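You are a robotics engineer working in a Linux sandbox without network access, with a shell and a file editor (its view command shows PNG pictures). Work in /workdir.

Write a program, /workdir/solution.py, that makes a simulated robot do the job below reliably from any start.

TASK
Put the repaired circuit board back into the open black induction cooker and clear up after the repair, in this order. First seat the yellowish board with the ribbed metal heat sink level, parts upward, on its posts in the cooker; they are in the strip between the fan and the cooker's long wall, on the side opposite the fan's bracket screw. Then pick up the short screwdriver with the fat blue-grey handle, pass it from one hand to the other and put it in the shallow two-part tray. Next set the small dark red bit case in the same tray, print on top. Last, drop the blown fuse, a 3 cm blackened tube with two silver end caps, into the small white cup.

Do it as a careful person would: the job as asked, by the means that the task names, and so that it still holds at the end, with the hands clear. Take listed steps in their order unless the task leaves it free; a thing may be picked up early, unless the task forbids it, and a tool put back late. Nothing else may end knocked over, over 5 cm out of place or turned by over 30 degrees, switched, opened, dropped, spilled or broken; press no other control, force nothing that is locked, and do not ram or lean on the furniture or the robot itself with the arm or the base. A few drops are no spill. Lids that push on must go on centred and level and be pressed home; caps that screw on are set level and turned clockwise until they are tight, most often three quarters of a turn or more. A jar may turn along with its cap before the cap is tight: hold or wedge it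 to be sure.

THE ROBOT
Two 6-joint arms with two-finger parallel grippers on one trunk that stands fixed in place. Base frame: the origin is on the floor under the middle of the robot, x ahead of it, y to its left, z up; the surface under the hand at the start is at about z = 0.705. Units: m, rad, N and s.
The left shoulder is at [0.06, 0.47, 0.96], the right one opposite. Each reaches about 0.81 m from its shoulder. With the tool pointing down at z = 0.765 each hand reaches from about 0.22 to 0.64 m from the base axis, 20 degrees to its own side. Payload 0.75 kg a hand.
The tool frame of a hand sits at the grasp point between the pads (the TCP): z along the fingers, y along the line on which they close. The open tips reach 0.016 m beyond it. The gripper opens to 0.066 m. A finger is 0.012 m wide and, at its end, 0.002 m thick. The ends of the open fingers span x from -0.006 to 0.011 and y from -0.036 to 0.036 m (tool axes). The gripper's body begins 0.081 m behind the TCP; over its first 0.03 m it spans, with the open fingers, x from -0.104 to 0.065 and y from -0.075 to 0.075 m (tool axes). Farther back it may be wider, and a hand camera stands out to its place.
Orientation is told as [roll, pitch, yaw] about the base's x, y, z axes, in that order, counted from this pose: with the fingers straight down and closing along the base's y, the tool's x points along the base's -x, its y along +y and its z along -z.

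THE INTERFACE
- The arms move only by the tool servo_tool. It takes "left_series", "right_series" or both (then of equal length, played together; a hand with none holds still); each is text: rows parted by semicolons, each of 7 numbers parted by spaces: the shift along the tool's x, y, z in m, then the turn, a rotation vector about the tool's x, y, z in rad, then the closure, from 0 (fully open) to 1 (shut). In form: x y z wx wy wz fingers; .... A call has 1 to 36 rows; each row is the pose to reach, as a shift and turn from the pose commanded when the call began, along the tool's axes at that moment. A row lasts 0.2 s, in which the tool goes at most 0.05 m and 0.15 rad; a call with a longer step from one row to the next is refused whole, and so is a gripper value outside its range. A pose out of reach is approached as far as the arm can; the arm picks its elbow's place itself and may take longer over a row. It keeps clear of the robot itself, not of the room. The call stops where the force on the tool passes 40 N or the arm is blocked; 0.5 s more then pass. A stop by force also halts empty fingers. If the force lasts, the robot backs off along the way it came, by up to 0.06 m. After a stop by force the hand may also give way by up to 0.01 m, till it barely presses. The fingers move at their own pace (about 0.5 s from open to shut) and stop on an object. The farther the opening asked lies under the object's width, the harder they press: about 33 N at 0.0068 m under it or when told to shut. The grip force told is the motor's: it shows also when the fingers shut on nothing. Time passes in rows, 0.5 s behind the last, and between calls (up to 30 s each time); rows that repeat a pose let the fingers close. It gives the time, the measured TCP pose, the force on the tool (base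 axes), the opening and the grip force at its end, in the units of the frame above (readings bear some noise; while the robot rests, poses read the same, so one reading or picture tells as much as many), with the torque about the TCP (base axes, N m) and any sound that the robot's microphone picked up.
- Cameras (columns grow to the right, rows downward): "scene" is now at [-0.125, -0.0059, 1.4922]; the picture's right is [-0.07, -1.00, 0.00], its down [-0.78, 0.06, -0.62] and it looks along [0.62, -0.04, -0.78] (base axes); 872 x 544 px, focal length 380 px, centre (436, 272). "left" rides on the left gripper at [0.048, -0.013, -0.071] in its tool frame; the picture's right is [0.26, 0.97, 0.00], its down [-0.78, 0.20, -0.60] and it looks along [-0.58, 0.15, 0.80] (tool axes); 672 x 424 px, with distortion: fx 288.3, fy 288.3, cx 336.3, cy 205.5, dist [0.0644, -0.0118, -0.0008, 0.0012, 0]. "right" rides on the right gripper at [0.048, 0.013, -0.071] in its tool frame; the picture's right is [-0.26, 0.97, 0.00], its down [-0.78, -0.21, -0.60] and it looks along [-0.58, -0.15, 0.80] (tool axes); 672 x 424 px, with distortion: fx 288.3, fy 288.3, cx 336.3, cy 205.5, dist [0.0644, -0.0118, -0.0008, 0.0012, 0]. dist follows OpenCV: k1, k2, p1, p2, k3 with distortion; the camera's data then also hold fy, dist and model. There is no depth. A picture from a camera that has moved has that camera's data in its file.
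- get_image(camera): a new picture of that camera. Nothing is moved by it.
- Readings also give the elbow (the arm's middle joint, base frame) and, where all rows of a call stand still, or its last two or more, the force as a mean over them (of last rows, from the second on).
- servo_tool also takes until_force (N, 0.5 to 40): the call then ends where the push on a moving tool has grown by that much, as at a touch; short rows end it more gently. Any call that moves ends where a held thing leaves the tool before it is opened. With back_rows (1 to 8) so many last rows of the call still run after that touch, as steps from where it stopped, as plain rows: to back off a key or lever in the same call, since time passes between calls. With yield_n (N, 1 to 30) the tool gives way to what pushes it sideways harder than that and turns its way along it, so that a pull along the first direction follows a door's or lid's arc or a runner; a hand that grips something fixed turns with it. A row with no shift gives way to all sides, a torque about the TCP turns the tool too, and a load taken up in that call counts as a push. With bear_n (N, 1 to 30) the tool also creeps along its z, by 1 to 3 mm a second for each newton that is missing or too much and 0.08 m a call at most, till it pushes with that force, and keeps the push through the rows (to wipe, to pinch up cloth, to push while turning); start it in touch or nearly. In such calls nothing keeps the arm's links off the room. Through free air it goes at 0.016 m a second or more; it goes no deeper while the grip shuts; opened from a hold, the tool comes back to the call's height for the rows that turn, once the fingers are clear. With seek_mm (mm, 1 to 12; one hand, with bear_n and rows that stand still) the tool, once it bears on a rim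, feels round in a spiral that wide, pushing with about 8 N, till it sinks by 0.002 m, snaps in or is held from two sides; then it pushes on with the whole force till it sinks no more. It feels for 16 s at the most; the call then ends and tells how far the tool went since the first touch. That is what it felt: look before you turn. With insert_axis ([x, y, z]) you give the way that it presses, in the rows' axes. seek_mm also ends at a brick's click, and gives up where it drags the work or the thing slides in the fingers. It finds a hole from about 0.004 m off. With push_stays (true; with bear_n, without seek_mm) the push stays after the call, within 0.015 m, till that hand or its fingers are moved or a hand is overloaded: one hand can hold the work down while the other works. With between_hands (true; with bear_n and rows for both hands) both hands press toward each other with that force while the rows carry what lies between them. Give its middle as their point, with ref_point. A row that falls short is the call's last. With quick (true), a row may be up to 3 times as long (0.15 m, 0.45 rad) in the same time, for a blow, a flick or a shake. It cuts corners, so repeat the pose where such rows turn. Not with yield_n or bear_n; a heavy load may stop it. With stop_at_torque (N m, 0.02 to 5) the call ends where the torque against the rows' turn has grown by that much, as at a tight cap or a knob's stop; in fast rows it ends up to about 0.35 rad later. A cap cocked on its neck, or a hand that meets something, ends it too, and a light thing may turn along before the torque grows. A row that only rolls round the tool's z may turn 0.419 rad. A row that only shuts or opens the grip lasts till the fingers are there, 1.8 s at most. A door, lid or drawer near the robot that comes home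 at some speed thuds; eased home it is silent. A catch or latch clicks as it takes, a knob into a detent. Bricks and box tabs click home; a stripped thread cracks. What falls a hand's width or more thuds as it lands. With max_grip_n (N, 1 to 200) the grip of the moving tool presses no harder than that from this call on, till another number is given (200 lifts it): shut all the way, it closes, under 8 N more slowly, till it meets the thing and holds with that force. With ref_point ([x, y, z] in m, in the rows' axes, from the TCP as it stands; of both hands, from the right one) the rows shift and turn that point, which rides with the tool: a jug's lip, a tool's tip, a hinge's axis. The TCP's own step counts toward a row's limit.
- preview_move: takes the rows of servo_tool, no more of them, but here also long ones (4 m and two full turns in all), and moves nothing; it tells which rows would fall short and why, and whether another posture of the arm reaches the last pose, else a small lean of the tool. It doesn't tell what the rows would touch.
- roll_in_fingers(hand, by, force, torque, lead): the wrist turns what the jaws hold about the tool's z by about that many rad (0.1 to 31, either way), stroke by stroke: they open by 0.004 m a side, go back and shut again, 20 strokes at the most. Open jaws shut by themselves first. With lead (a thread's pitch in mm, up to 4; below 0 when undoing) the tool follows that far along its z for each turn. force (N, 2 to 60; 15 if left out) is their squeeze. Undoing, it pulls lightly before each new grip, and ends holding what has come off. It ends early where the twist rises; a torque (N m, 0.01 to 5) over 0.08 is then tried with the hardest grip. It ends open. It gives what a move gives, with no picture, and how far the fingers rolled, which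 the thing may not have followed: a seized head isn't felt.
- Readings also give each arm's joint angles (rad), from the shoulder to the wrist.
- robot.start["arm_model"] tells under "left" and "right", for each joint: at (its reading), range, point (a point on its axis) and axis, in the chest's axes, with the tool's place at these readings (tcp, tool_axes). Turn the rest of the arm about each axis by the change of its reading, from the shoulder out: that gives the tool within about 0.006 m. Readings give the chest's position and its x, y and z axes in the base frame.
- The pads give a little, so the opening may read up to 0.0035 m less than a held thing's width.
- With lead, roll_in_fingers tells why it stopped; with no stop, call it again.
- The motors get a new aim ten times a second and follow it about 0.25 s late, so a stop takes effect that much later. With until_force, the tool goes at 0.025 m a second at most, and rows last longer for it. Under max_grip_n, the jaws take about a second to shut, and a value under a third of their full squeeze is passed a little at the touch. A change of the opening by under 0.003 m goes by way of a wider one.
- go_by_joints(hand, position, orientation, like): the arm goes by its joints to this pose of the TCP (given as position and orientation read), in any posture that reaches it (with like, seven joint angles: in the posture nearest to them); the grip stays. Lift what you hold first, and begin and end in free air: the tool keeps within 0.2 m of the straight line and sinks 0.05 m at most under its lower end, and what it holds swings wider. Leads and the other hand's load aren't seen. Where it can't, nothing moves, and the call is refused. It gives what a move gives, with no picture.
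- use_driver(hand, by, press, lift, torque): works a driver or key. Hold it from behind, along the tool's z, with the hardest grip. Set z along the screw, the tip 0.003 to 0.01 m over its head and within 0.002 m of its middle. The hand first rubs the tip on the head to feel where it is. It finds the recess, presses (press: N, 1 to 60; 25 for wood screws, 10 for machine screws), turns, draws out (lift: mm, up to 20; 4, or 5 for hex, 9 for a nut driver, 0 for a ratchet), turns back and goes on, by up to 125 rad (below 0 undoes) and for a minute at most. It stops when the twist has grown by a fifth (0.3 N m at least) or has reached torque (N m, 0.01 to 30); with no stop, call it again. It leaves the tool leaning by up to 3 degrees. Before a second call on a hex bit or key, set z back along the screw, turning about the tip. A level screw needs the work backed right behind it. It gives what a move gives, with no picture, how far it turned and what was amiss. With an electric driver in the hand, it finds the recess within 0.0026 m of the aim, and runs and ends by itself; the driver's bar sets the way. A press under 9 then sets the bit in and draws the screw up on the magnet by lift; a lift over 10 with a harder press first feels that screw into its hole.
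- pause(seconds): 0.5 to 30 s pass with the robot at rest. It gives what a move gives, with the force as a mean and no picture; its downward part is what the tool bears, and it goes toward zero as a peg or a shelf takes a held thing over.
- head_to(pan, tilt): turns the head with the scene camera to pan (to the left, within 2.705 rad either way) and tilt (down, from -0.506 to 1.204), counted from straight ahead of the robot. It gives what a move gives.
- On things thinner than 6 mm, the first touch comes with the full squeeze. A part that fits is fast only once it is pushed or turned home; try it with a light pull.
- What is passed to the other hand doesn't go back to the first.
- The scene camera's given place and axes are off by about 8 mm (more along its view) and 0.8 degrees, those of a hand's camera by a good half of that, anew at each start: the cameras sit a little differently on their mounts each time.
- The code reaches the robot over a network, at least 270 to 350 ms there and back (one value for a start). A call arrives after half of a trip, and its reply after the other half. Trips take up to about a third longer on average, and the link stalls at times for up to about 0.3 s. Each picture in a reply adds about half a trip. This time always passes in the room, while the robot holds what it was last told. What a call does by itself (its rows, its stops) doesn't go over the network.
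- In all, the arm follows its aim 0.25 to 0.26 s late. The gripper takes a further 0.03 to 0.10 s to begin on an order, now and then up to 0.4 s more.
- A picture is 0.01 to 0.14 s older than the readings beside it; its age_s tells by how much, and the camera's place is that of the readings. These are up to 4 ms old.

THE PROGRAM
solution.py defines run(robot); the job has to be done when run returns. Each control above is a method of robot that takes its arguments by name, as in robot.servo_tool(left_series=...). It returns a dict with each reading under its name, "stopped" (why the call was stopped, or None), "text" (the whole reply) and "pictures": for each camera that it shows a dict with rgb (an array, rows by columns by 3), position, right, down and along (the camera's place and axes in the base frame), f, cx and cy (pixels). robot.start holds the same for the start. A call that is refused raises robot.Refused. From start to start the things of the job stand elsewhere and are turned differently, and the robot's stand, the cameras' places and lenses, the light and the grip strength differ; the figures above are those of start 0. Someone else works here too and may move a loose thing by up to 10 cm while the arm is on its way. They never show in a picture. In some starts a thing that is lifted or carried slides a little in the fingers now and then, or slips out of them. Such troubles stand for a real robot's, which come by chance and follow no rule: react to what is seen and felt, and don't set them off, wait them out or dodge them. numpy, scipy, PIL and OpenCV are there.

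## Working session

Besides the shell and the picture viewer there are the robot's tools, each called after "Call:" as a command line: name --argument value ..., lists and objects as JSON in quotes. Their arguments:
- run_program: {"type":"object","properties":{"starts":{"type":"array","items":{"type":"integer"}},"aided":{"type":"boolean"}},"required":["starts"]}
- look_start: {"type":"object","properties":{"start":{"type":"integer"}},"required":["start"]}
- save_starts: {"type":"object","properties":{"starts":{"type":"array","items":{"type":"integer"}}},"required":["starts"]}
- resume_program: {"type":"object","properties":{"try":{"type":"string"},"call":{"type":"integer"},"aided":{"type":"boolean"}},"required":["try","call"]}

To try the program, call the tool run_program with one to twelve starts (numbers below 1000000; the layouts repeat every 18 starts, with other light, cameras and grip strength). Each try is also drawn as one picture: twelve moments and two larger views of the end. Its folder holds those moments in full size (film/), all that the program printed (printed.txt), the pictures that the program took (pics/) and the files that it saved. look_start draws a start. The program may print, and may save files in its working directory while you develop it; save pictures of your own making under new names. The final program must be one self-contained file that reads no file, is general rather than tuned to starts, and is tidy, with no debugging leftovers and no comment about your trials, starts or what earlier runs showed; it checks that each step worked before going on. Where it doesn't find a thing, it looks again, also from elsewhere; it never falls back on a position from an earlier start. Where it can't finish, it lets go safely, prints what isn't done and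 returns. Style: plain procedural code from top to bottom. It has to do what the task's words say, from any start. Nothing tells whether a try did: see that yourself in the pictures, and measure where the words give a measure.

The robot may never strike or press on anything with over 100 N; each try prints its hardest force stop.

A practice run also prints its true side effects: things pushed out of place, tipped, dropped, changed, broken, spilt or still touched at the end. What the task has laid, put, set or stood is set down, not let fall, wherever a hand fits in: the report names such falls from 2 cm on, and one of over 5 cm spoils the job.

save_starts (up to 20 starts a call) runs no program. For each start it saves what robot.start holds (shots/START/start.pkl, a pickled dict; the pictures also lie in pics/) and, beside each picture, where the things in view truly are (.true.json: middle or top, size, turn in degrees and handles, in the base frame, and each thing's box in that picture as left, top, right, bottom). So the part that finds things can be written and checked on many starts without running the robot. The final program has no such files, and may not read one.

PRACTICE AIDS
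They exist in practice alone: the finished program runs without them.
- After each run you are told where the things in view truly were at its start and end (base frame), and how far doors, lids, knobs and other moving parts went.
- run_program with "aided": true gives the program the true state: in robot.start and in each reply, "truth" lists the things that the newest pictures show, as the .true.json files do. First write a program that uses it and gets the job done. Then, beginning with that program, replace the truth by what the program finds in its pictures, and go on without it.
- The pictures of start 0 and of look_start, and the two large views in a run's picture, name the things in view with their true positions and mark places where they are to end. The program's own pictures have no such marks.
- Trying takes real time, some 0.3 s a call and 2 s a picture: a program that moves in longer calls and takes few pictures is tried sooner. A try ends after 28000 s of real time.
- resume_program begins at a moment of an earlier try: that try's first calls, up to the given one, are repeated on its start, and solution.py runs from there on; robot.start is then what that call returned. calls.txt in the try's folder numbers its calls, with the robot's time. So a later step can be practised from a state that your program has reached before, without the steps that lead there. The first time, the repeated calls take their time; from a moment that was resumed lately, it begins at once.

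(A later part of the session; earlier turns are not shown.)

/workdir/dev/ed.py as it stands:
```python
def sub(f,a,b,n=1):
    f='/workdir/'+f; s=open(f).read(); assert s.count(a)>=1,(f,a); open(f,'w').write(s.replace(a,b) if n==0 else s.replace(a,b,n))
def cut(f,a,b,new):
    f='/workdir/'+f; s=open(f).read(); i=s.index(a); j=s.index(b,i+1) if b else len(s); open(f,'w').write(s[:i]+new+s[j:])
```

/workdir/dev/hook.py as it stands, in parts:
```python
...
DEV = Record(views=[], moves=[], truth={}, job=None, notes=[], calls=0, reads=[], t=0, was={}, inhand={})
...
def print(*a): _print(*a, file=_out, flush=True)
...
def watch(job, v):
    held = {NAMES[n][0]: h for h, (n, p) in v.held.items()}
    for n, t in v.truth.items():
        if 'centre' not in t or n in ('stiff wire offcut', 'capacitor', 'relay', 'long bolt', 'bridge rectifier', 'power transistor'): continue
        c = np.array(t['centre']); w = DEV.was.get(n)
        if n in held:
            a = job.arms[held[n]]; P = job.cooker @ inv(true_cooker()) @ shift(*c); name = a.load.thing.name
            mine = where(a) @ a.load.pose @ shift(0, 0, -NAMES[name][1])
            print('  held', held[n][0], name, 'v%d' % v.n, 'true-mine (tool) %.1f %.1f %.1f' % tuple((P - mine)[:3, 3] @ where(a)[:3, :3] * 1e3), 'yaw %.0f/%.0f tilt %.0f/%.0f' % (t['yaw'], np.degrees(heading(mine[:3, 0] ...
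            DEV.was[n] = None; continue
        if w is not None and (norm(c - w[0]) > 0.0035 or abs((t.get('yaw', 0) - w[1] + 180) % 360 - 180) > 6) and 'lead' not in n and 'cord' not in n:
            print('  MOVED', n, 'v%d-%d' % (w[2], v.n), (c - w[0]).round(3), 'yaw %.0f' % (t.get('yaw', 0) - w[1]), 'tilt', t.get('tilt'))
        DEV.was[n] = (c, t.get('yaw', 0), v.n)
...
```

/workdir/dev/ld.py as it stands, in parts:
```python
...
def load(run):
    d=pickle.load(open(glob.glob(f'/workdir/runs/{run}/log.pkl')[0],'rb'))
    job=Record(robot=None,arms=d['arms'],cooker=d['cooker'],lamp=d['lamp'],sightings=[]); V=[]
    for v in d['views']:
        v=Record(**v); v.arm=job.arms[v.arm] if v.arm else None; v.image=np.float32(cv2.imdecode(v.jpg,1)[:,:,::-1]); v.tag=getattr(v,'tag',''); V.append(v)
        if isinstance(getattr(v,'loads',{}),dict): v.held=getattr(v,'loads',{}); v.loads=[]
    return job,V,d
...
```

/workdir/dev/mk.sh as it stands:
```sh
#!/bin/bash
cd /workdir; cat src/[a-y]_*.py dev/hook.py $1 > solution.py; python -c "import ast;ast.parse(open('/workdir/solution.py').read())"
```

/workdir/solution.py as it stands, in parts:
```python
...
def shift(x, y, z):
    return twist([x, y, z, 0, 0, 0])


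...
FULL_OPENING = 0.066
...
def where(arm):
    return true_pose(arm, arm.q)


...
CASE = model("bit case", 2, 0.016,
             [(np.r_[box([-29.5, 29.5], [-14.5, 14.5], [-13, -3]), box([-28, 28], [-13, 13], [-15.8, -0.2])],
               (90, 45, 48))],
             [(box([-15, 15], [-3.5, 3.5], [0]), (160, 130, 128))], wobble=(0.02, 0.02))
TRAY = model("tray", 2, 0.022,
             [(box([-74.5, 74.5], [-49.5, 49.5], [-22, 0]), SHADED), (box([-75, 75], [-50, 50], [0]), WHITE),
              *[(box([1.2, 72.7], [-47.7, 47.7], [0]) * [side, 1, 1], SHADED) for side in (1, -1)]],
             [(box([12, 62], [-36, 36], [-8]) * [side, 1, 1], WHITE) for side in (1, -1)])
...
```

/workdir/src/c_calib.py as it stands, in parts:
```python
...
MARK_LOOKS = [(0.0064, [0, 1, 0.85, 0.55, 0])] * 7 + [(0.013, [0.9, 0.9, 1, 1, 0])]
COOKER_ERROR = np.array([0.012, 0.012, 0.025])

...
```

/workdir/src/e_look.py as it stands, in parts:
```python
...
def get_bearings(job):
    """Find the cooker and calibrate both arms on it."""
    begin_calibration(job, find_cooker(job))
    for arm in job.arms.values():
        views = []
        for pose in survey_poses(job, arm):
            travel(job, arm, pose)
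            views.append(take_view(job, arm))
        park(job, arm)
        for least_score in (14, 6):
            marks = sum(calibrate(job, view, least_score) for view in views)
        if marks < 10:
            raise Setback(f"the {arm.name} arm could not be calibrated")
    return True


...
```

Call:
run_program --starts '[119,145,146,147,149,151,154,161]' --aided true

```text
start 119: the program ran to its end; ended at 524 s after 184 calls; force stops 0; side effects: none; picture: runs/014_start119/film.png
truly, at the start (base frame, m): cooker circuit board middle [0.496, -0.079, 0.756], turned -116.0 degrees; cooker's board posts top [0.541, -0.035, 0.715], turned -88.0 degrees; stubby screwdriver middle [0.422, 0.168, 0.717], turned -90.0 degrees; sorting tray middle [0.513, -0.287, 0.716], turned -6.0 degrees; dark red bit case middle [0.347, -0.247, 0.713], turned 56.0 degrees; blackened fuse middle [0.43, 0.089, 0.716], turned -90.0 degrees; parts washing cup middle [0.642, 0.121, 0.73], turned 172.0 degrees; lamp shade middle [0.655, -0.292, 1.047], turned to -0.0 degrees (shut -25.0, open 25.0); fan bracket screw middle [0.367, -0.027, 0.729], turned -88.0 degrees; induction cooker base middle [0.448, 0.034, 0.725], turned -88.0 degrees; cooker fan rotor middle [0.431, -0.034, 0.718], turned to -0.0 degrees (shut 0.0, open 360.0); red meter probe middle [0.369, 0.255, 0.71], turned 176.0 degrees; black meter probe middle [0.374, 0.263, 0.71], turned 174.0 degrees; cooker mains cord middle [0.342, 0.32, 0.752]; red tester lead middle [0.477, -0.362, 0.733]; stiff wire offcut middle [0.366, 0.325, 0.755], turned -5.0 degrees
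truly, at the end (base frame, m): cooker circuit board middle [0.54, -0.035, 0.728], turned -89.0 degrees; cooker's board posts top [0.541, -0.035, 0.715], turned -88.0 degrees; stubby screwdriver middle [0.549, -0.285, 0.717], turned 111.0 degrees; sorting tray middle [0.512, -0.287, 0.716], turned -6.0 degrees; dark red bit case middle [0.477, -0.281, 0.716], turned -6.0 degrees; blackened fuse middle [0.632, 0.119, 0.712], turned -55.0 degrees; parts washing cup middle [0.64, 0.121, 0.73], turned 173.0 degrees; cooker mains cord middle [0.342, 0.32, 0.752]; stiff wire offcut middle [0.357, 0.348, 0.753], turned -9.0 degrees; stiff wire offcut middle [0.366, 0.325, 0.755], turned -5.0 degrees; stiff wire offcut middle [0.361, 0.343, 0.747], turned 128.0 degrees; bridge rectifier middle [0.331, 0.339, 0.734], turned -119.0 degrees; turntable motor middle [0.376, 0.365, 0.757], turned -81.0 degrees; stiff wire offcut middle [0.379, 0.329, 0.757], turned 53.0 degrees; ceramic terminal middle [0.35, 0.373, 0.737], turned 143.0 degrees; relay middle [0.362, 0.315, 0.74], turned -103.0 degrees
truly, parts that move: lamp shade turns from -25 (shut) to 25 (open) degrees: -0 at the start, -0 to -0 on the way, -0 at the end; cooker fan rotor turns from 0 (shut) to 360 (open) degrees: -0 at the start, -0 to -0 on the way, -0 at the end; digital multimeter dial turns from 0 (shut) to 135 (open) degrees: -0 at the start, -0 to -0 on the way, -0 at the end; torch switch slides from 0 (shut) to 5 (open) mm: 0 at the start, 0 to 0 on the way, 0 at the end; lamp switch slides from 0 (shut) to 8 (open) mm: 8 at the start, 8 to 8 on the way, 8 at the end; small fan rotor turns from 0 (shut) to 360 (open) degrees: 0 at the start, 0 to 0 on the way, 0 at the end; clamp meter jaw lever turns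 from 0 (shut) to 24 (open) degrees: -0 at the start, -0 to -0 on the way, -0 at the end

start 145: the program ran to its end; ended at 526 s after 194 calls; force stops 0; side effects: none; picture: runs/014_start145/film.png
truly, at the start (base frame, m): cooker circuit board middle [0.446, 0.021, 0.756], turned -116.0 degrees; cooker's board posts top [0.491, 0.065, 0.715], turned -88.0 degrees; stubby screwdriver middle [0.372, 0.268, 0.717], turned -90.0 degrees; sorting tray middle [0.509, -0.167, 0.716], turned 93.0 degrees; dark red bit case middle [0.379, -0.203, 0.713], turned -87.0 degrees; blackened fuse middle [0.38, 0.189, 0.716], turned -90.0 degrees; parts washing cup middle [0.593, 0.222, 0.73], turned 4.0 degrees; lamp shade middle [0.605, -0.192, 1.047], turned to -0.0 degrees (shut -25.0, open 25.0); red-tipped tester probe middle [0.338, -0.073, 0.716], turned 3.0 degrees; black-tipped tester probe middle [0.336, -0.06, 0.716], turned 3.0 degrees; flat steel bar middle [0.312, -0.072, 0.708], turned -178.0 degrees; induction cooker base middle [0.398, 0.134, 0.725], turned -88.0 degrees; digital multimeter dial middle [0.453, 0.367, 0.743], turned to -0.0 degrees (shut 0.0, open 135.0); red tester lead middle [0.426, -0.262, 0.734]; cooker fan rotor middle [0.381, 0.066, 0.718], turned to -0.0 degrees (shut 0.0, open 360.0); red meter lead middle [0.439, 0.432, 0.77]
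truly, at the end (base frame, m): cooker circuit board middle [0.49, 0.067, 0.728], turned -90.0 degrees; cooker's board posts top [0.492, 0.065, 0.715], turned -88.0 degrees; stubby screwdriver middle [0.516, -0.202, 0.717], turned 33.0 degrees; sorting tray middle [0.508, -0.167, 0.716], turned 93.0 degrees; dark red bit case middle [0.507, -0.13, 0.716], turned -36.0 degrees; blackened fuse middle [0.588, 0.214, 0.712], turned -38.0 degrees; parts washing cup middle [0.593, 0.222, 0.73], turned 4.0 degrees; cooker mains cord middle [0.292, 0.42, 0.752]; stiff wire offcut middle [0.316, 0.425, 0.755], turned -5.0 degrees; stiff wire offcut middle [0.329, 0.429, 0.757], turned 53.0 degrees; relay middle [0.312, 0.415, 0.74], turned -103.0 degrees; stiff wire offcut middle [0.307, 0.448, 0.753], turned -9.0 degrees; stiff wire offcut middle [0.311, 0.443, 0.747], turned 128.0 degrees; bridge rectifier middle [0.281, 0.439, 0.734], turned -119.0 degrees; turntable motor middle [0.326, 0.465, 0.757], turned -81.0 degrees; fan motor middle [0.289, -0.27, 0.726], turned -70.0 degrees
truly, parts that move: lamp shade turns from -25 (shut) to 25 (open) degrees: -0 at the start, -0 to -0 on the way, -0 at the end; digital multimeter dial turns from 0 (shut) to 135 (open) degrees: -0 at the start, -0 to -0 on the way, -0 at the end; cooker fan rotor turns from 0 (shut) to 360 (open) degrees: -0 at the start, -0 to -0 on the way, 0 at the end; torch switch slides from 0 (shut) to 5 (open) mm: 0 at the start, 0 to 0 on the way, 0 at the end; clamp meter jaw lever turns from 0 (shut) to 24 (open) degrees: -0 at the start, -0 to -0 on the way, -0 at the end; lamp switch slides from 0 (shut) to 8 (open) mm: 8 at the start, 8 to 8 on the way, 8 at the end; small fan rotor turns from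 0 (shut) to 360 (open) degrees: 0 at the start, 0 to 0 on the way, 0 at the end

start 146: the program ran to its end; ended at 515 s after 184 calls; force stops 0; side effects: none; picture: runs/014_start146/film.png
truly, at the start (base frame, m): cooker circuit board middle [0.496, -0.029, 0.756], turned -116.0 degrees; stubby screwdriver middle [0.422, 0.218, 0.717], turned -90.0 degrees; sorting tray middle [0.519, -0.234, 0.716], turned 1.0 degrees; dark red bit case middle [0.329, -0.165, 0.713], turned 8.0 degrees; blackened fuse middle [0.43, 0.139, 0.716], turned -90.0 degrees; parts washing cup middle [0.64, 0.19, 0.73], turned -90.0 degrees; induction cooker base middle [0.448, 0.084, 0.725], turned -88.0 degrees; fan bracket screw middle [0.367, 0.023, 0.729], turned -88.0 degrees; red meter probe middle [0.369, 0.305, 0.71], turned 176.0 degrees; stiff wire offcut middle [0.366, 0.375, 0.755], turned -5.0 degrees; digital multimeter dial middle [0.503, 0.317, 0.743], turned to -0.0 degrees (shut 0.0, open 135.0); cooker mains cord middle [0.342, 0.37, 0.752]; black meter probe middle [0.374, 0.313, 0.71], turned 174.0 degrees; stiff wire offcut middle [0.379, 0.379, 0.757], turned 53.0 degrees; cooker fan rotor middle [0.431, 0.016, 0.718], turned to -0.0 degrees (shut 0.0, open 360.0); relay middle [0.362, 0.365, 0.74], turned -103.0 degrees
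truly, at the end (base frame, m): cooker circuit board middle [0.541, 0.014, 0.728], turned -89.0 degrees; cooker's board posts top [0.541, 0.015, 0.715], turned -88.0 degrees; stubby screwdriver middle [0.564, -0.238, 0.717], turned -60.0 degrees; sorting tray middle [0.519, -0.234, 0.716], turned 1.0 degrees; dark red bit case middle [0.485, -0.225, 0.716], turned 2.0 degrees; blackened fuse middle [0.643, 0.19, 0.712], turned -17.0 degrees; parts washing cup middle [0.64, 0.19, 0.73], turned -90.0 degrees; cooker mains cord middle [0.342, 0.37, 0.752]; stiff wire offcut middle [0.366, 0.375, 0.755], turned -5.0 degrees; stiff wire offcut middle [0.357, 0.398, 0.753], turned -9.0 degrees; bridge rectifier middle [0.331, 0.389, 0.734], turned -119.0 degrees; stiff wire offcut middle [0.361, 0.393, 0.747], turned 128.0 degrees; stiff wire offcut middle [0.379, 0.379, 0.757], turned 53.0 degrees; relay middle [0.362, 0.365, 0.74], turned -103.0 degrees; turntable motor middle [0.376, 0.415, 0.757], turned -81.0 degrees; fan motor middle [0.339, -0.32, 0.726], turned -70.0 degrees
truly, parts that move: digital multimeter dial turns from 0 (shut) to 135 (open) degrees: -0 at the start, -0 to -0 on the way, -0 at the end; cooker fan rotor turns from 0 (shut) to 360 (open) degrees: -0 at the start, -0 to -0 on the way, -0 at the end; torch switch slides from 0 (shut) to 5 (open) mm: 0 at the start, 0 to 0 on the way, 0 at the end; lamp switch slides from 0 (shut) to 8 (open) mm: 8 at the start, 8 to 8 on the way, 8 at the end; lamp shade turns from -25 (shut) to 25 (open) degrees: -0 at the start, -0 to -0 on the way, -0 at the end; small fan rotor turns from 0 (shut) to 360 (open) degrees: 0 at the start, 0 to 0 on the way, 0 at the end

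start 147: the program ran to its end; ended at 505 s after 178 calls; force stops 0; side effects: none; picture: runs/014_start147/film.png
truly, at the start (base frame, m): cooker circuit board middle [0.496, -0.029, 0.756], turned -116.0 degrees; stubby screwdriver middle [0.422, 0.218, 0.717], turned -90.0 degrees; sorting tray middle [0.502, -0.218, 0.716], turned 21.0 degrees; dark red bit case middle [0.355, -0.186, 0.713], turned -129.0 degrees; blackened fuse middle [0.43, 0.139, 0.716], turned -90.0 degrees; parts washing cup middle [0.64, 0.19, 0.73], turned -90.0 degrees; fan bracket screw middle [0.367, 0.023, 0.729], turned -88.0 degrees; lamp shade middle [0.655, -0.242, 1.047], turned to -0.0 degrees (shut -25.0, open 25.0); red-tipped tester probe middle [0.388, -0.123, 0.716], turned 3.0 degrees; black-tipped tester probe middle [0.386, -0.11, 0.716], turned 3.0 degrees; flat steel bar middle [0.362, -0.122, 0.708], turned -178.0 degrees; induction cooker base middle [0.448, 0.084, 0.725], turned -88.0 degrees; cooker mains cord middle [0.342, 0.37, 0.752]; stiff wire offcut middle [0.366, 0.375, 0.755], turned -5.0 degrees; red meter probe middle [0.369, 0.305, 0.71], turned 176.0 degrees; stiff wire offcut middle [0.379, 0.379, 0.757], turned 53.0 degrees
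truly, at the end (base frame, m): cooker circuit board middle [0.542, 0.015, 0.728], turned -88.0 degrees; cooker's board posts top [0.541, 0.015, 0.715], turned -88.0 degrees; stubby screwdriver middle [0.546, -0.203, 0.717], turned -40.0 degrees; sorting tray middle [0.502, -0.219, 0.716], turned 21.0 degrees; dark red bit case middle [0.468, -0.227, 0.716], turned -160.0 degrees; blackened fuse middle [0.638, 0.191, 0.712], turned -5.0 degrees; parts washing cup middle [0.64, 0.19, 0.73], turned -90.0 degrees; cooker mains cord middle [0.342, 0.37, 0.752]; stiff wire offcut middle [0.366, 0.375, 0.755], turned -5.0 degrees; stiff wire offcut middle [0.357, 0.398, 0.753], turned -9.0 degrees; bridge rectifier middle [0.331, 0.389, 0.734], turned -119.0 degrees; stiff wire offcut middle [0.379, 0.379, 0.757], turned 53.0 degrees; stiff wire offcut middle [0.361, 0.393, 0.747], turned 128.0 degrees; relay middle [0.362, 0.365, 0.74], turned -103.0 degrees; turntable motor middle [0.376, 0.415, 0.757], turned -81.0 degrees; fan motor middle [0.339, -0.32, 0.726], turned -70.0 degrees
truly, parts that move: lamp shade turns from -25 (shut) to 25 (open) degrees: -0 at the start, -0 to -0 on the way, -0 at the end; digital multimeter dial turns from 0 (shut) to 135 (open) degrees: -0 at the start, -0 to -0 on the way, -0 at the end; cooker fan rotor turns from 0 (shut) to 360 (open) degrees: -0 at the start, -0 to -0 on the way, 0 at the end; torch switch slides from 0 (shut) to 5 (open) mm: 0 at the start, 0 to 0 on the way, 0 at the end; small fan rotor turns from 0 (shut) to 360 (open) degrees: 0 at the start, 0 to 0 on the way, 0 at the end

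start 149: the program ran to its end; ended at 544 s after 194 calls; force stops 0; side effects: none; picture: runs/014_start149/film.png
truly, at the start (base frame, m): cooker circuit board middle [0.496, 0.021, 0.756], turned -116.0 degrees; stubby screwdriver middle [0.422, 0.268, 0.717], turned -90.0 degrees; sorting tray middle [0.548, -0.162, 0.716], turned -100.0 degrees; dark red bit case middle [0.438, -0.129, 0.713], turned -41.0 degrees; blackened fuse middle [0.43, 0.189, 0.716], turned -90.0 degrees; parts washing cup middle [0.64, 0.24, 0.73], turned -90.0 degrees; fan bracket screw middle [0.367, 0.073, 0.729], turned -88.0 degrees; induction cooker base middle [0.448, 0.134, 0.725], turned -88.0 degrees; cooker fan rotor middle [0.431, 0.066, 0.718], turned to -0.0 degrees (shut 0.0, open 360.0); red-tipped tester probe middle [0.388, -0.073, 0.716], turned 3.0 degrees; black-tipped tester probe middle [0.386, -0.06, 0.716], turned 3.0 degrees; red meter probe middle [0.369, 0.355, 0.71], turned 176.0 degrees; flat steel bar middle [0.362, -0.072, 0.708], turned -178.0 degrees; black meter probe middle [0.374, 0.363, 0.71], turned 174.0 degrees; digital multimeter dial middle [0.503, 0.367, 0.743], turned to -0.0 degrees (shut 0.0, open 135.0); stiff wire offcut middle [0.366, 0.425, 0.755], turned -5.0 degrees
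truly, at the end (base frame, m): cooker circuit board middle [0.541, 0.067, 0.728], turned -89.0 degrees; cooker's board posts top [0.541, 0.065, 0.715], turned -88.0 degrees; stubby screwdriver middle [0.555, -0.129, 0.717], turned -39.0 degrees; sorting tray middle [0.549, -0.161, 0.716], turned -100.0 degrees; dark red bit case middle [0.537, -0.193, 0.716], turned -160.0 degrees; parts washing cup middle [0.64, 0.24, 0.73], turned -90.0 degrees; cooker mains cord middle [0.342, 0.42, 0.752]; stiff wire offcut middle [0.366, 0.425, 0.755], turned -5.0 degrees; relay middle [0.362, 0.415, 0.74], turned -103.0 degrees; stiff wire offcut middle [0.379, 0.429, 0.757], turned 53.0 degrees; stiff wire offcut middle [0.357, 0.448, 0.753], turned -9.0 degrees; bridge rectifier middle [0.331, 0.439, 0.734], turned -119.0 degrees; stiff wire offcut middle [0.361, 0.443, 0.747], turned 128.0 degrees; fan motor middle [0.339, -0.27, 0.726], turned -70.0 degrees; turntable motor middle [0.376, 0.465, 0.757], turned -81.0 degrees; red biscuit tin middle [0.363, 0.443, 0.737], turned -90.0 degrees
truly, parts that move: cooker fan rotor turns from 0 (shut) to 360 (open) degrees: -0 at the start, -0 to -0 on the way, -0 at the end; digital multimeter dial turns from 0 (shut) to 135 (open) degrees: -0 at the start, -0 to -0 on the way, -0 at the end; lamp shade turns from -25 (shut) to 25 (open) degrees: -0 at the start, -0 to -0 on the way, -0 at the end; torch switch slides from 0 (shut) to 5 (open) mm: 0 at the start, 0 to 0 on the way, 0 at the end; clamp meter jaw lever turns from 0 (shut) to 24 (open) degrees: -0 at the start, -0 to -0 on the way, -0 at the end; lamp switch slides from 0 (shut) to 8 (open) mm: 8 at the start, 8 to 8 on the way, 8 at the end; small fan rotor turns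 from 0 (shut) to 360 (open) degrees: 0 at the start, 0 to 0 on the way, 0 at the end

start 151: the program ran to its end; ended at 541 s after 205 calls; force stops 0; side effects: none; picture: runs/014_start151/film.png
truly, at the start (base frame, m): cooker circuit board middle [0.496, -0.079, 0.756], turned -116.0 degrees; stubby screwdriver middle [0.421, 0.168, 0.717], turned -90.0 degrees; sorting tray middle [0.538, -0.255, 0.716], turned -83.0 degrees; dark red bit case middle [0.331, -0.273, 0.713], turned 54.0 degrees; blackened fuse middle [0.43, 0.089, 0.716], turned -90.0 degrees; parts washing cup middle [0.64, 0.14, 0.73], turned -90.0 degrees; lamp shade middle [0.655, -0.292, 1.047], turned to -0.0 degrees (shut -25.0, open 25.0); fan bracket screw middle [0.367, -0.027, 0.729], turned -88.0 degrees; induction cooker base middle [0.448, 0.034, 0.725], turned -88.0 degrees; cooker fan rotor middle [0.431, -0.034, 0.718], turned to 0.0 degrees (shut 0.0, open 360.0); fan motor middle [0.339, -0.369, 0.726], turned -70.0 degrees; black tester lead middle [0.461, -0.373, 0.731]; red tester lead middle [0.472, -0.365, 0.729]; red-tipped tester probe middle [0.388, -0.173, 0.716], turned 3.0 degrees; black-tipped tester probe middle [0.386, -0.16, 0.716], turned 3.0 degrees; flat steel bar middle [0.362, -0.172, 0.708], turned -178.0 degrees
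truly, at the end (base frame, m): cooker circuit board middle [0.541, -0.035, 0.728], turned -87.0 degrees; cooker's board posts top [0.541, -0.035, 0.715], turned -88.0 degrees; stubby screwdriver middle [0.544, -0.293, 0.717], turned 35.0 degrees; sorting tray middle [0.537, -0.255, 0.716], turned -83.0 degrees; dark red bit case middle [0.523, -0.219, 0.716], turned -2.0 degrees; blackened fuse middle [0.642, 0.145, 0.712], turned -16.0 degrees; parts washing cup middle [0.639, 0.14, 0.73], turned -90.0 degrees; cooker mains cord middle [0.342, 0.32, 0.752]; stiff wire offcut middle [0.357, 0.349, 0.753], turned -9.0 degrees; stiff wire offcut middle [0.366, 0.325, 0.755], turned -5.0 degrees; stiff wire offcut middle [0.361, 0.343, 0.747], turned 128.0 degrees; bridge rectifier middle [0.33, 0.339, 0.734], turned -119.0 degrees; turntable motor middle [0.376, 0.365, 0.757], turned -81.0 degrees; stiff wire offcut middle [0.379, 0.329, 0.757], turned 53.0 degrees; ceramic terminal middle [0.35, 0.373, 0.737], turned 143.0 degrees; relay middle [0.362, 0.315, 0.74], turned -103.0 degrees
truly, parts that move: lamp shade turns from -25 (shut) to 25 (open) degrees: -0 at the start, -0 to -0 on the way, -0 at the end; cooker fan rotor turns from 0 (shut) to 360 (open) degrees: 0 at the start, 0 to 0 on the way, -0 at the end; digital multimeter dial turns from 0 (shut) to 135 (open) degrees: -0 at the start, -0 to -0 on the way, -0 at the end; torch switch slides from 0 (shut) to 5 (open) mm: 0 at the start, 0 to 0 on the way, 0 at the end; small fan rotor turns from 0 (shut) to 360 (open) degrees: 0 at the start, 0 to 0 on the way, 0 at the end

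start 154: the program ran to its end; ended at 623 s after 225 calls; force stops 0; side effects: none; picture: runs/014_start154/film.png
truly, at the start (base frame, m): cooker circuit board middle [0.446, 0.021, 0.756], turned -116.0 degrees; stubby screwdriver middle [0.372, 0.268, 0.717], turned -90.0 degrees; sorting tray middle [0.45, -0.18, 0.716], turned -90.0 degrees; dark red bit case middle [0.356, -0.167, 0.713], turned 86.0 degrees; blackened fuse middle [0.38, 0.189, 0.716], turned -90.0 degrees; parts washing cup middle [0.59, 0.24, 0.73], turned -90.0 degrees; lamp shade middle [0.605, -0.192, 1.047], turned to -0.0 degrees (shut -25.0, open 25.0); red-tipped tester probe middle [0.338, -0.073, 0.716], turned 3.0 degrees; induction cooker base middle [0.398, 0.134, 0.725], turned -88.0 degrees; black-tipped tester probe middle [0.336, -0.06, 0.716], turned 3.0 degrees; flat steel bar middle [0.312, -0.072, 0.708], turned -178.0 degrees; cooker fan rotor middle [0.381, 0.066, 0.718], turned to -0.0 degrees (shut 0.0, open 360.0); digital multimeter dial middle [0.453, 0.367, 0.743], turned to -0.0 degrees (shut 0.0, open 135.0); fan motor middle [0.289, -0.27, 0.726], turned -70.0 degrees; red tester lead middle [0.426, -0.262, 0.732]; black tester lead middle [0.411, -0.273, 0.732]
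truly, at the end (base frame, m): cooker circuit board middle [0.492, 0.064, 0.728], turned -88.0 degrees; cooker's board posts top [0.491, 0.065, 0.715], turned -88.0 degrees; stubby screwdriver middle [0.45, -0.203, 0.717], turned 162.0 degrees; sorting tray middle [0.449, -0.184, 0.716], turned -90.0 degrees; dark red bit case middle [0.45, -0.145, 0.716], turned 90.0 degrees; blackened fuse middle [0.592, 0.236, 0.712], turned -156.0 degrees; parts washing cup middle [0.59, 0.24, 0.73], turned -90.0 degrees; cooker mains cord middle [0.292, 0.42, 0.752]; stiff wire offcut middle [0.316, 0.425, 0.755], turned -5.0 degrees; stiff wire offcut middle [0.329, 0.429, 0.757], turned 53.0 degrees; relay middle [0.312, 0.415, 0.74], turned -103.0 degrees; stiff wire offcut middle [0.307, 0.448, 0.753], turned -9.0 degrees; stiff wire offcut middle [0.311, 0.443, 0.747], turned 128.0 degrees; bridge rectifier middle [0.281, 0.439, 0.734], turned -119.0 degrees; turntable motor middle [0.326, 0.465, 0.757], turned -81.0 degrees; fan motor middle [0.289, -0.27, 0.726], turned -70.0 degrees
truly, parts that move: lamp shade turns from -25 (shut) to 25 (open) degrees: -0 at the start, -0 to -0 on the way, -0 at the end; cooker fan rotor turns from 0 (shut) to 360 (open) degrees: -0 at the start, -0 to -0 on the way, -0 at the end; digital multimeter dial turns from 0 (shut) to 135 (open) degrees: -0 at the start, -0 to -0 on the way, -0 at the end; torch switch slides from 0 (shut) to 5 (open) mm: 0 at the start, 0 to 0 on the way, 0 at the end; clamp meter jaw lever turns from 0 (shut) to 24 (open) degrees: -0 at the start, -0 to -0 on the way, -0 at the end; small fan rotor turns from 0 (shut) to 360 (open) degrees: 0 at the start, 0 to 0 on the way, 0 at the end

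start 161: the program ran to its end; ended at 578 s after 221 calls; force stops 0; side effects: none; picture: runs/014_start161/film.png
truly, at the start (base frame, m): cooker circuit board middle [0.496, 0.021, 0.756], turned -116.0 degrees; cooker's board posts top [0.541, 0.065, 0.715], turned -88.0 degrees; stubby screwdriver middle [0.422, 0.268, 0.717], turned -90.0 degrees; sorting tray middle [0.561, -0.162, 0.716], turned -102.0 degrees; dark red bit case middle [0.458, -0.132, 0.713], turned -101.0 degrees; blackened fuse middle [0.43, 0.189, 0.716], turned -90.0 degrees; parts washing cup middle [0.64, 0.24, 0.73], turned -90.0 degrees; fan bracket screw middle [0.367, 0.073, 0.729], turned -88.0 degrees; induction cooker base middle [0.448, 0.134, 0.725], turned -88.0 degrees; cooker fan rotor middle [0.431, 0.066, 0.718], turned to -0.0 degrees (shut 0.0, open 360.0); red-tipped tester probe middle [0.388, -0.073, 0.716], turned 3.0 degrees; black-tipped tester probe middle [0.386, -0.06, 0.716], turned 3.0 degrees; flat steel bar middle [0.362, -0.072, 0.708], turned -178.0 degrees; fan motor middle [0.339, -0.27, 0.726], turned -70.0 degrees; red meter probe middle [0.369, 0.355, 0.71], turned 176.0 degrees; black meter probe middle [0.374, 0.363, 0.71], turned 174.0 degrees
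truly, at the end (base frame, m): cooker circuit board middle [0.54, 0.064, 0.728], turned -88.0 degrees; cooker's board posts top [0.541, 0.065, 0.715], turned -88.0 degrees; stubby screwdriver middle [0.558, -0.192, 0.717], turned 16.0 degrees; sorting tray middle [0.561, -0.162, 0.716], turned -102.0 degrees; dark red bit case middle [0.566, -0.127, 0.716], turned -9.0 degrees; parts washing cup middle [0.64, 0.24, 0.73], turned -90.0 degrees; cooker mains cord middle [0.342, 0.42, 0.752]; stiff wire offcut middle [0.366, 0.425, 0.755], turned -5.0 degrees; relay middle [0.362, 0.415, 0.74], turned -103.0 degrees; bridge rectifier middle [0.331, 0.439, 0.734], turned -119.0 degrees; stiff wire offcut middle [0.357, 0.448, 0.753], turned -9.0 degrees; stiff wire offcut middle [0.379, 0.429, 0.757], turned 53.0 degrees; stiff wire offcut middle [0.361, 0.443, 0.747], turned 128.0 degrees; fan motor middle [0.339, -0.27, 0.726], turned -70.0 degrees; turntable motor middle [0.376, 0.465, 0.757], turned -81.0 degrees; capacitor middle [0.392, 0.415, 0.737], turned 105.0 degrees
truly, parts that move: cooker fan rotor turns from 0 (shut) to 360 (open) degrees: -0 at the start, -0 to -0 on the way, -0 at the end; lamp shade turns from -25 (shut) to 25 (open) degrees: -0 at the start, -0 to -0 on the way, -0 at the end; digital multimeter dial turns from 0 (shut) to 135 (open) degrees: -0 at the start, -0 to -0 on the way, -0 at the end; torch switch slides from 0 (shut) to 5 (open) mm: 0 at the start, 0 to 0 on the way, 0 at the end; clamp meter jaw lever turns from 0 (shut) to 24 (open) degrees: -0 at the start, -0 to -0 on the way, -0 at the end; lamp switch slides from 0 (shut) to 8 (open) mm: 8 at the start, 8 to 8 on the way, 8 at the end; small fan rotor turns from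 0 (shut) to 360 (open) degrees: 0 at the start, 0 to 0 on the way, 0 at the end; needle multimeter dial turns from 0 (shut) to 80 (open) degrees: 0 at the start, 0 to 0 on the way, 0 at the end
```

```bash
cd /workdir; python dev/rep.py 014
```

```text
### 119 L11 
   | | bo:70 c60 Hr26.8 bo:75 | tr:71 sc:58 c48 Hl17.1 Hr19.5 (held@29 2.2 -3.6 3.0) c39 sc:56 | bi:74 tr:65 c65 Hr29.0 c54 bi:48 | cu:57 fu:75 c57 Hl5.2 c53 cu:61 empty in |  t523
### 145 L1 
   | | bo:74 c63 Hl26.6 bo:77 | tr:78 sc:51 c55 Hl16.9 Hr18.9 c45 sc:52 | bi:71 tr:74 c62 Hr28.9 c56 bi:62 | 
   !MOVED ceramic terminal v40-41 [-0.032 -0.029  0.007] yaw 23 tilt 19
   cu:54 fu:59 c70 Hl5.1 c59 
   !MOVED ceramic terminal v41-46 [ 0.032  0.029 -0.007] yaw -23 tilt 25
   cu:49 in |  t525
### 146 L2 
   | | bo:69 c55 Hr26.3 bo:55 | tr:63 sc:56 c56 Hl17.6 Hr19.3 c58 sc:58 | bi:61 tr:61 c64 Hr28.9 c54 bi:53 | cu:57 fu:71 c65 Hl5.1 c52 cu:61 in |  t515
### 147 L3 
   | | bo:70 c52 Hr26.7 bo:74 | tr:72 sc:53 c51 Hl17.6 Hr19.3 c67 sc:50 | bi:70 tr:67 c61 Hr29.6 c54 bi:51 | cu:57 fu:67 c66 Hl5.4 c55 cu:62 in |  t504
### 149 L5 
   | | bo:69 c63 Hl26.4 bo:76 | tr:70 sc:58 c53 Hl17.0 Hr19.2 c51 sc:46 | bi:75 tr:67 c68 Hr29.3 c35 bi:60 | cu:63 fu:66 c55 Hl4.8 c60 cu:66 in |  t543
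### 151 L7 
   | | bo:71 c66 Hr26.7 (feel@21 0.50: 0.3 2.6 -1.2|0.0) bo:77 | tr:88 sc:55 c47 Hl17.3 Hr19.4 c51 sc:69 | bi:71 tr:79 c64 Hr28.9 c53 bi:71 | cu:56 fu:71 c61 Hl5.1 c53 cu:58 in |  t540
### 154 L10 
   | | bo:71 c64 Hl26.7 bo:79 bo:78 | tr:65 sc:54 c56 Hl17.1 Hr19.2 c49 
   !MOVED sorting tray v46-47 [-0.001 -0.004  0.   ] yaw 0 tilt 0
   sc:46 | bi:69 tr:68 c73 Hr29.2 c54 bi:62 | cu:61 fu:69 c64 Hl5.1 c55 cu:55 in |  t623
### 161 L17 
   | | bo:76 c58 Hl26.1 bo:71 | tr:83 sc:52 c47 Hl17.0 Hr19.4 c57 sc:63 | bi:79 tr:73 c71 Hr29.0 c64 bi:78 | cu:59 fu:61 c66 Hl5.3 c52 cu:62 in |  t577
```

```bash
cd /workdir; grep -h "stop:\|SOUND" runs/012_start119/dev.txt | head -8; python - <<'E'
exec(open('/workdir/dev/ld.py').read())
for r in ('014_start149','014_start161'):
    job,V,d=load(r); print(r,[(v.n,v.truth['blackened fuse']['centre']) for v in V[-4:] if 'blackened fuse' in v.truth], d['truth']['parts washing cup']['centre'])
job,V,d=load('012_start119')
for i,(t,k,A,st) in enumerate(d['reads']):
    if st and 'force' not in st: print(t,k,st[:150],[round(x[2]['right'][3]*1e3,1) for x in d['reads'][i-1:i+3]])
E
grep -n "marks" runs/014_start*/dev.txt | cut -c1-90; grep -h " cooker (" runs/014_start*/dev.txt
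```

```text
stop: v57 stopped in row 3 (right hand): the force on the tool passed its limit at 40 N (the readings are from after the [ 1.08  1.12  0.61 -0.07  1.14 -0.3 ]
stop: v57 stopped in row 4 (right hand): the force on the tool passed its limit at 40 N (the readings are from after the [ 1.04  1.09  0.64 -0.02  1.17 -0.27]
stop: v75 stopped in row 3 (right hand): the force on the tool passed its limit at 40 N (the readings are from after the [ 0.6   0.84  1.38 -0.12  0.77  0.69]
stop: v119 stopped in row 5 (right hand): the force on the tool passed its limit at 40 N (the readings are from after the [0.85 1.09 0.68 0.02 1.   0.39]
stop: v119 stopped in row 7 (right hand): the force on the tool passed its limit at 40 N (the readings are from after the [0.72 1.08 0.69 0.09 0.99 1.05]
014_start149 [(45, [0.624, 0.241, 0.797]), (46, [0.633, 0.248, 0.712])] [0.64, 0.24, 0.73]
014_start161 [(45, [0.625, 0.24, 0.8]), (46, [0.64, 0.245, 0.712]), (47, [0.64, 0.245, 0.712]), (48, [0.64, 0.245, 0.712])] [0.64, 0.24, 0.73]
556.7 69 stopped in row 4 (right hand): the held thing left the tool; the commanded pose is now the measured one [28.9, 0.0, 65.7, 65.7]
770.4 96 stopped in row 9 (right hand): the held thing left the tool; the commanded pose is now the measured one [29.1, 0.2, 66.0, 66.0]
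runs/014_start119/dev.txt:79:marks 75400407541242604032361413232303 t523 real 1078s cpu 18
runs/014_start145/dev.txt:83:marks 50430457242035745203473532442102 t525 real 1060s cpu 18
runs/014_start146/dev.txt:80:marks 63430347343134645004274500422303 t515 real 1026s cpu 18
runs/014_start147/dev.txt:77:marks 73400347342234634000463422242203 t504 real 1027s cpu 18
runs/014_start149/dev.txt:78:marks 73400437342243734304473432442213 t543 real 1129s cpu 19
runs/014_start151/dev.txt:80:marks 75400337541233734303373422332203 t540 real 1070s cpu 18
runs/014_start154/dev.txt:81:marks 5340004534222473300328432132220043400044342224633002364
runs/014_start161/dev.txt:77:marks 73400446332334735004373522432202 t577 real 1169s cpu 18
 cooker (-6.4 11.9 0.0|0.0 0.0 0.4) lamp [-19.  16.   0.]
 cooker (19.8 -5.3 0.0|0.0 0.0 0.3) lamp [ 3. -3.  2.]
 cooker (23.9 0.4 0.0|0.0 0.0 0.6) lamp [22. -3.  2.]
 cooker (9.4 3.1 0.0|0.0 0.0 0.0) lamp [-5. -0.  1.]
 cooker (10.1 -4.8 0.0|0.0 0.0 0.0) lamp [ -5. -10.   1.]
 cooker (0.6 3.9 0.0|0.0 0.0 0.1) lamp [-16.   6.   2.]
 cooker (16.4 -7.4 0.0|0.0 0.0 0.4) lamp [ 20. -12.   2.]
 cooker (15.9 -7.7 0.0|0.0 0.0 0.3) lamp [ 20. -11.   2.]
 cooker (20.9 0.7 0.0|0.0 0.0 0.2) lamp [10. -4.  2.]
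```

```bash
cd /workdir; python - <<'E'
exec(open('/workdir/dev/ed.py').read())
sub('src/e_look.py','''could not be calibrated")
    return True''','''could not be calibrated")
    job.lamp = job.lamp + (job.cooker - job.rough_cooker)[:3, 3]
    return True''')
sub('src/c_calib.py','COOKER_ERROR = np.array([0.012, 0.012, 0.025])','COOKER_ERROR = np.array([0.015, 0.012, 0.025])')
sub('dev/hook.py',"'power transistor')","'power transistor', 'ceramic terminal')")
E
cat > dev/fault.py <<'E'
# ---- fault injection
F = Record(rng=None, slip={}, fake={}, rows={})
_run2, _send, _find, _lay = run, send, find, lay_in_tray
def run(robot):
    F.rng = np.random.default_rng(int(abs(robot.start['left_position'][0]) * 1e4 + abs(robot.start['right_position'][1]) * 1e8) + SEED)
    spans = {('board', ''): (12, 45), ('screwdriver', 'left'): (30, 75), ('screwdriver', 'right'): (2, 30), ('bit case', ''): (6, 28), ('fuse', ''): (6, 28)}
    for k, (a, b) in spans.items():
        if F.rng.random() < P_SLIP[k[0]]: F.slip[k] = F.rng.integers(a, b)
    for n in ('board', 'screwdriver', 'bit case', 'fuse', 'cup', 'tray'):
        if F.rng.random() < P_FAKE:
            a = F.rng.uniform(0, 6.3); F.fake[n] = F.rng.uniform(0.01, 0.1) * np.array([np.cos(a), np.sin(a), 0])
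    print('faults', {k[0][:3] + k[1][:1]: int(v) for k, v in F.slip.items()}, {k: (v[:2] * 1e3).round().tolist() for k, v in F.fake.items()})
    _run2(robot)
def send(job, arm, poses, **options):
    if arm.load and not options:
        n = arm.load.thing.name; k = (n, arm.name if n == 'screwdriver' else '')
        if k in F.slip:
            if len(poses) > F.slip[k]:
                i = F.slip.pop(k); _send(job, arm, poses[:i + 1]); c = arm.closure
                print('SLIP', k, 'v%d' % len(DEV.views), (where(arm) @ arm.load.pose)[:3, 3].round(3))
                arm.closure = float(np.clip(1 - (arm.opening + 0.007) / FULL_OPENING, 0, 1)); _send(job, arm, [arm.command] * 3)
                arm.closure = c; _send(job, arm, [arm.command] * 6); return 'still held'
            F.slip[k] -= len(poses)
    return _send(job, arm, poses, **options)
def fake(job, n):
    if n in F.fake: job.last_seen[n] = shift(*F.fake.pop(n)) @ job.last_seen[n]; print('FAKE', n, 'v%d' % len(DEV.views))
def find(job, arm, thing):
    _find(job, arm, thing)
    if thing is not TRAY: fake(job, thing.name)
    return job.last_seen[thing.name]
def lay_in_tray(job, arm):
    if arm.load.thing is CASE or F.rng.random() < 0.5: fake(job, 'tray')
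    _lay(job, arm)
E
(cat dev/full.py; echo "SEED, P_FAKE, P_SLIP = 1, 0.4, {'board': 0.4, 'screwdriver': 0.35, 'bit case': 0.5, 'fuse': 0.5}"; cat dev/fault.py) > dev/ff.py; dev/mk.sh dev/ff.py; python dev/names.py solution.py | head -3 | cut -c1-200
```

```text
unused: ['_']
long lines: [1477, 1479, 1483, 1488, 1490, 1491, 1505, 1506, 1508, 1515, 1519, 1522, 1523, 1527, 1530, 1538, 1544, 1546, 1549, 1555]
```

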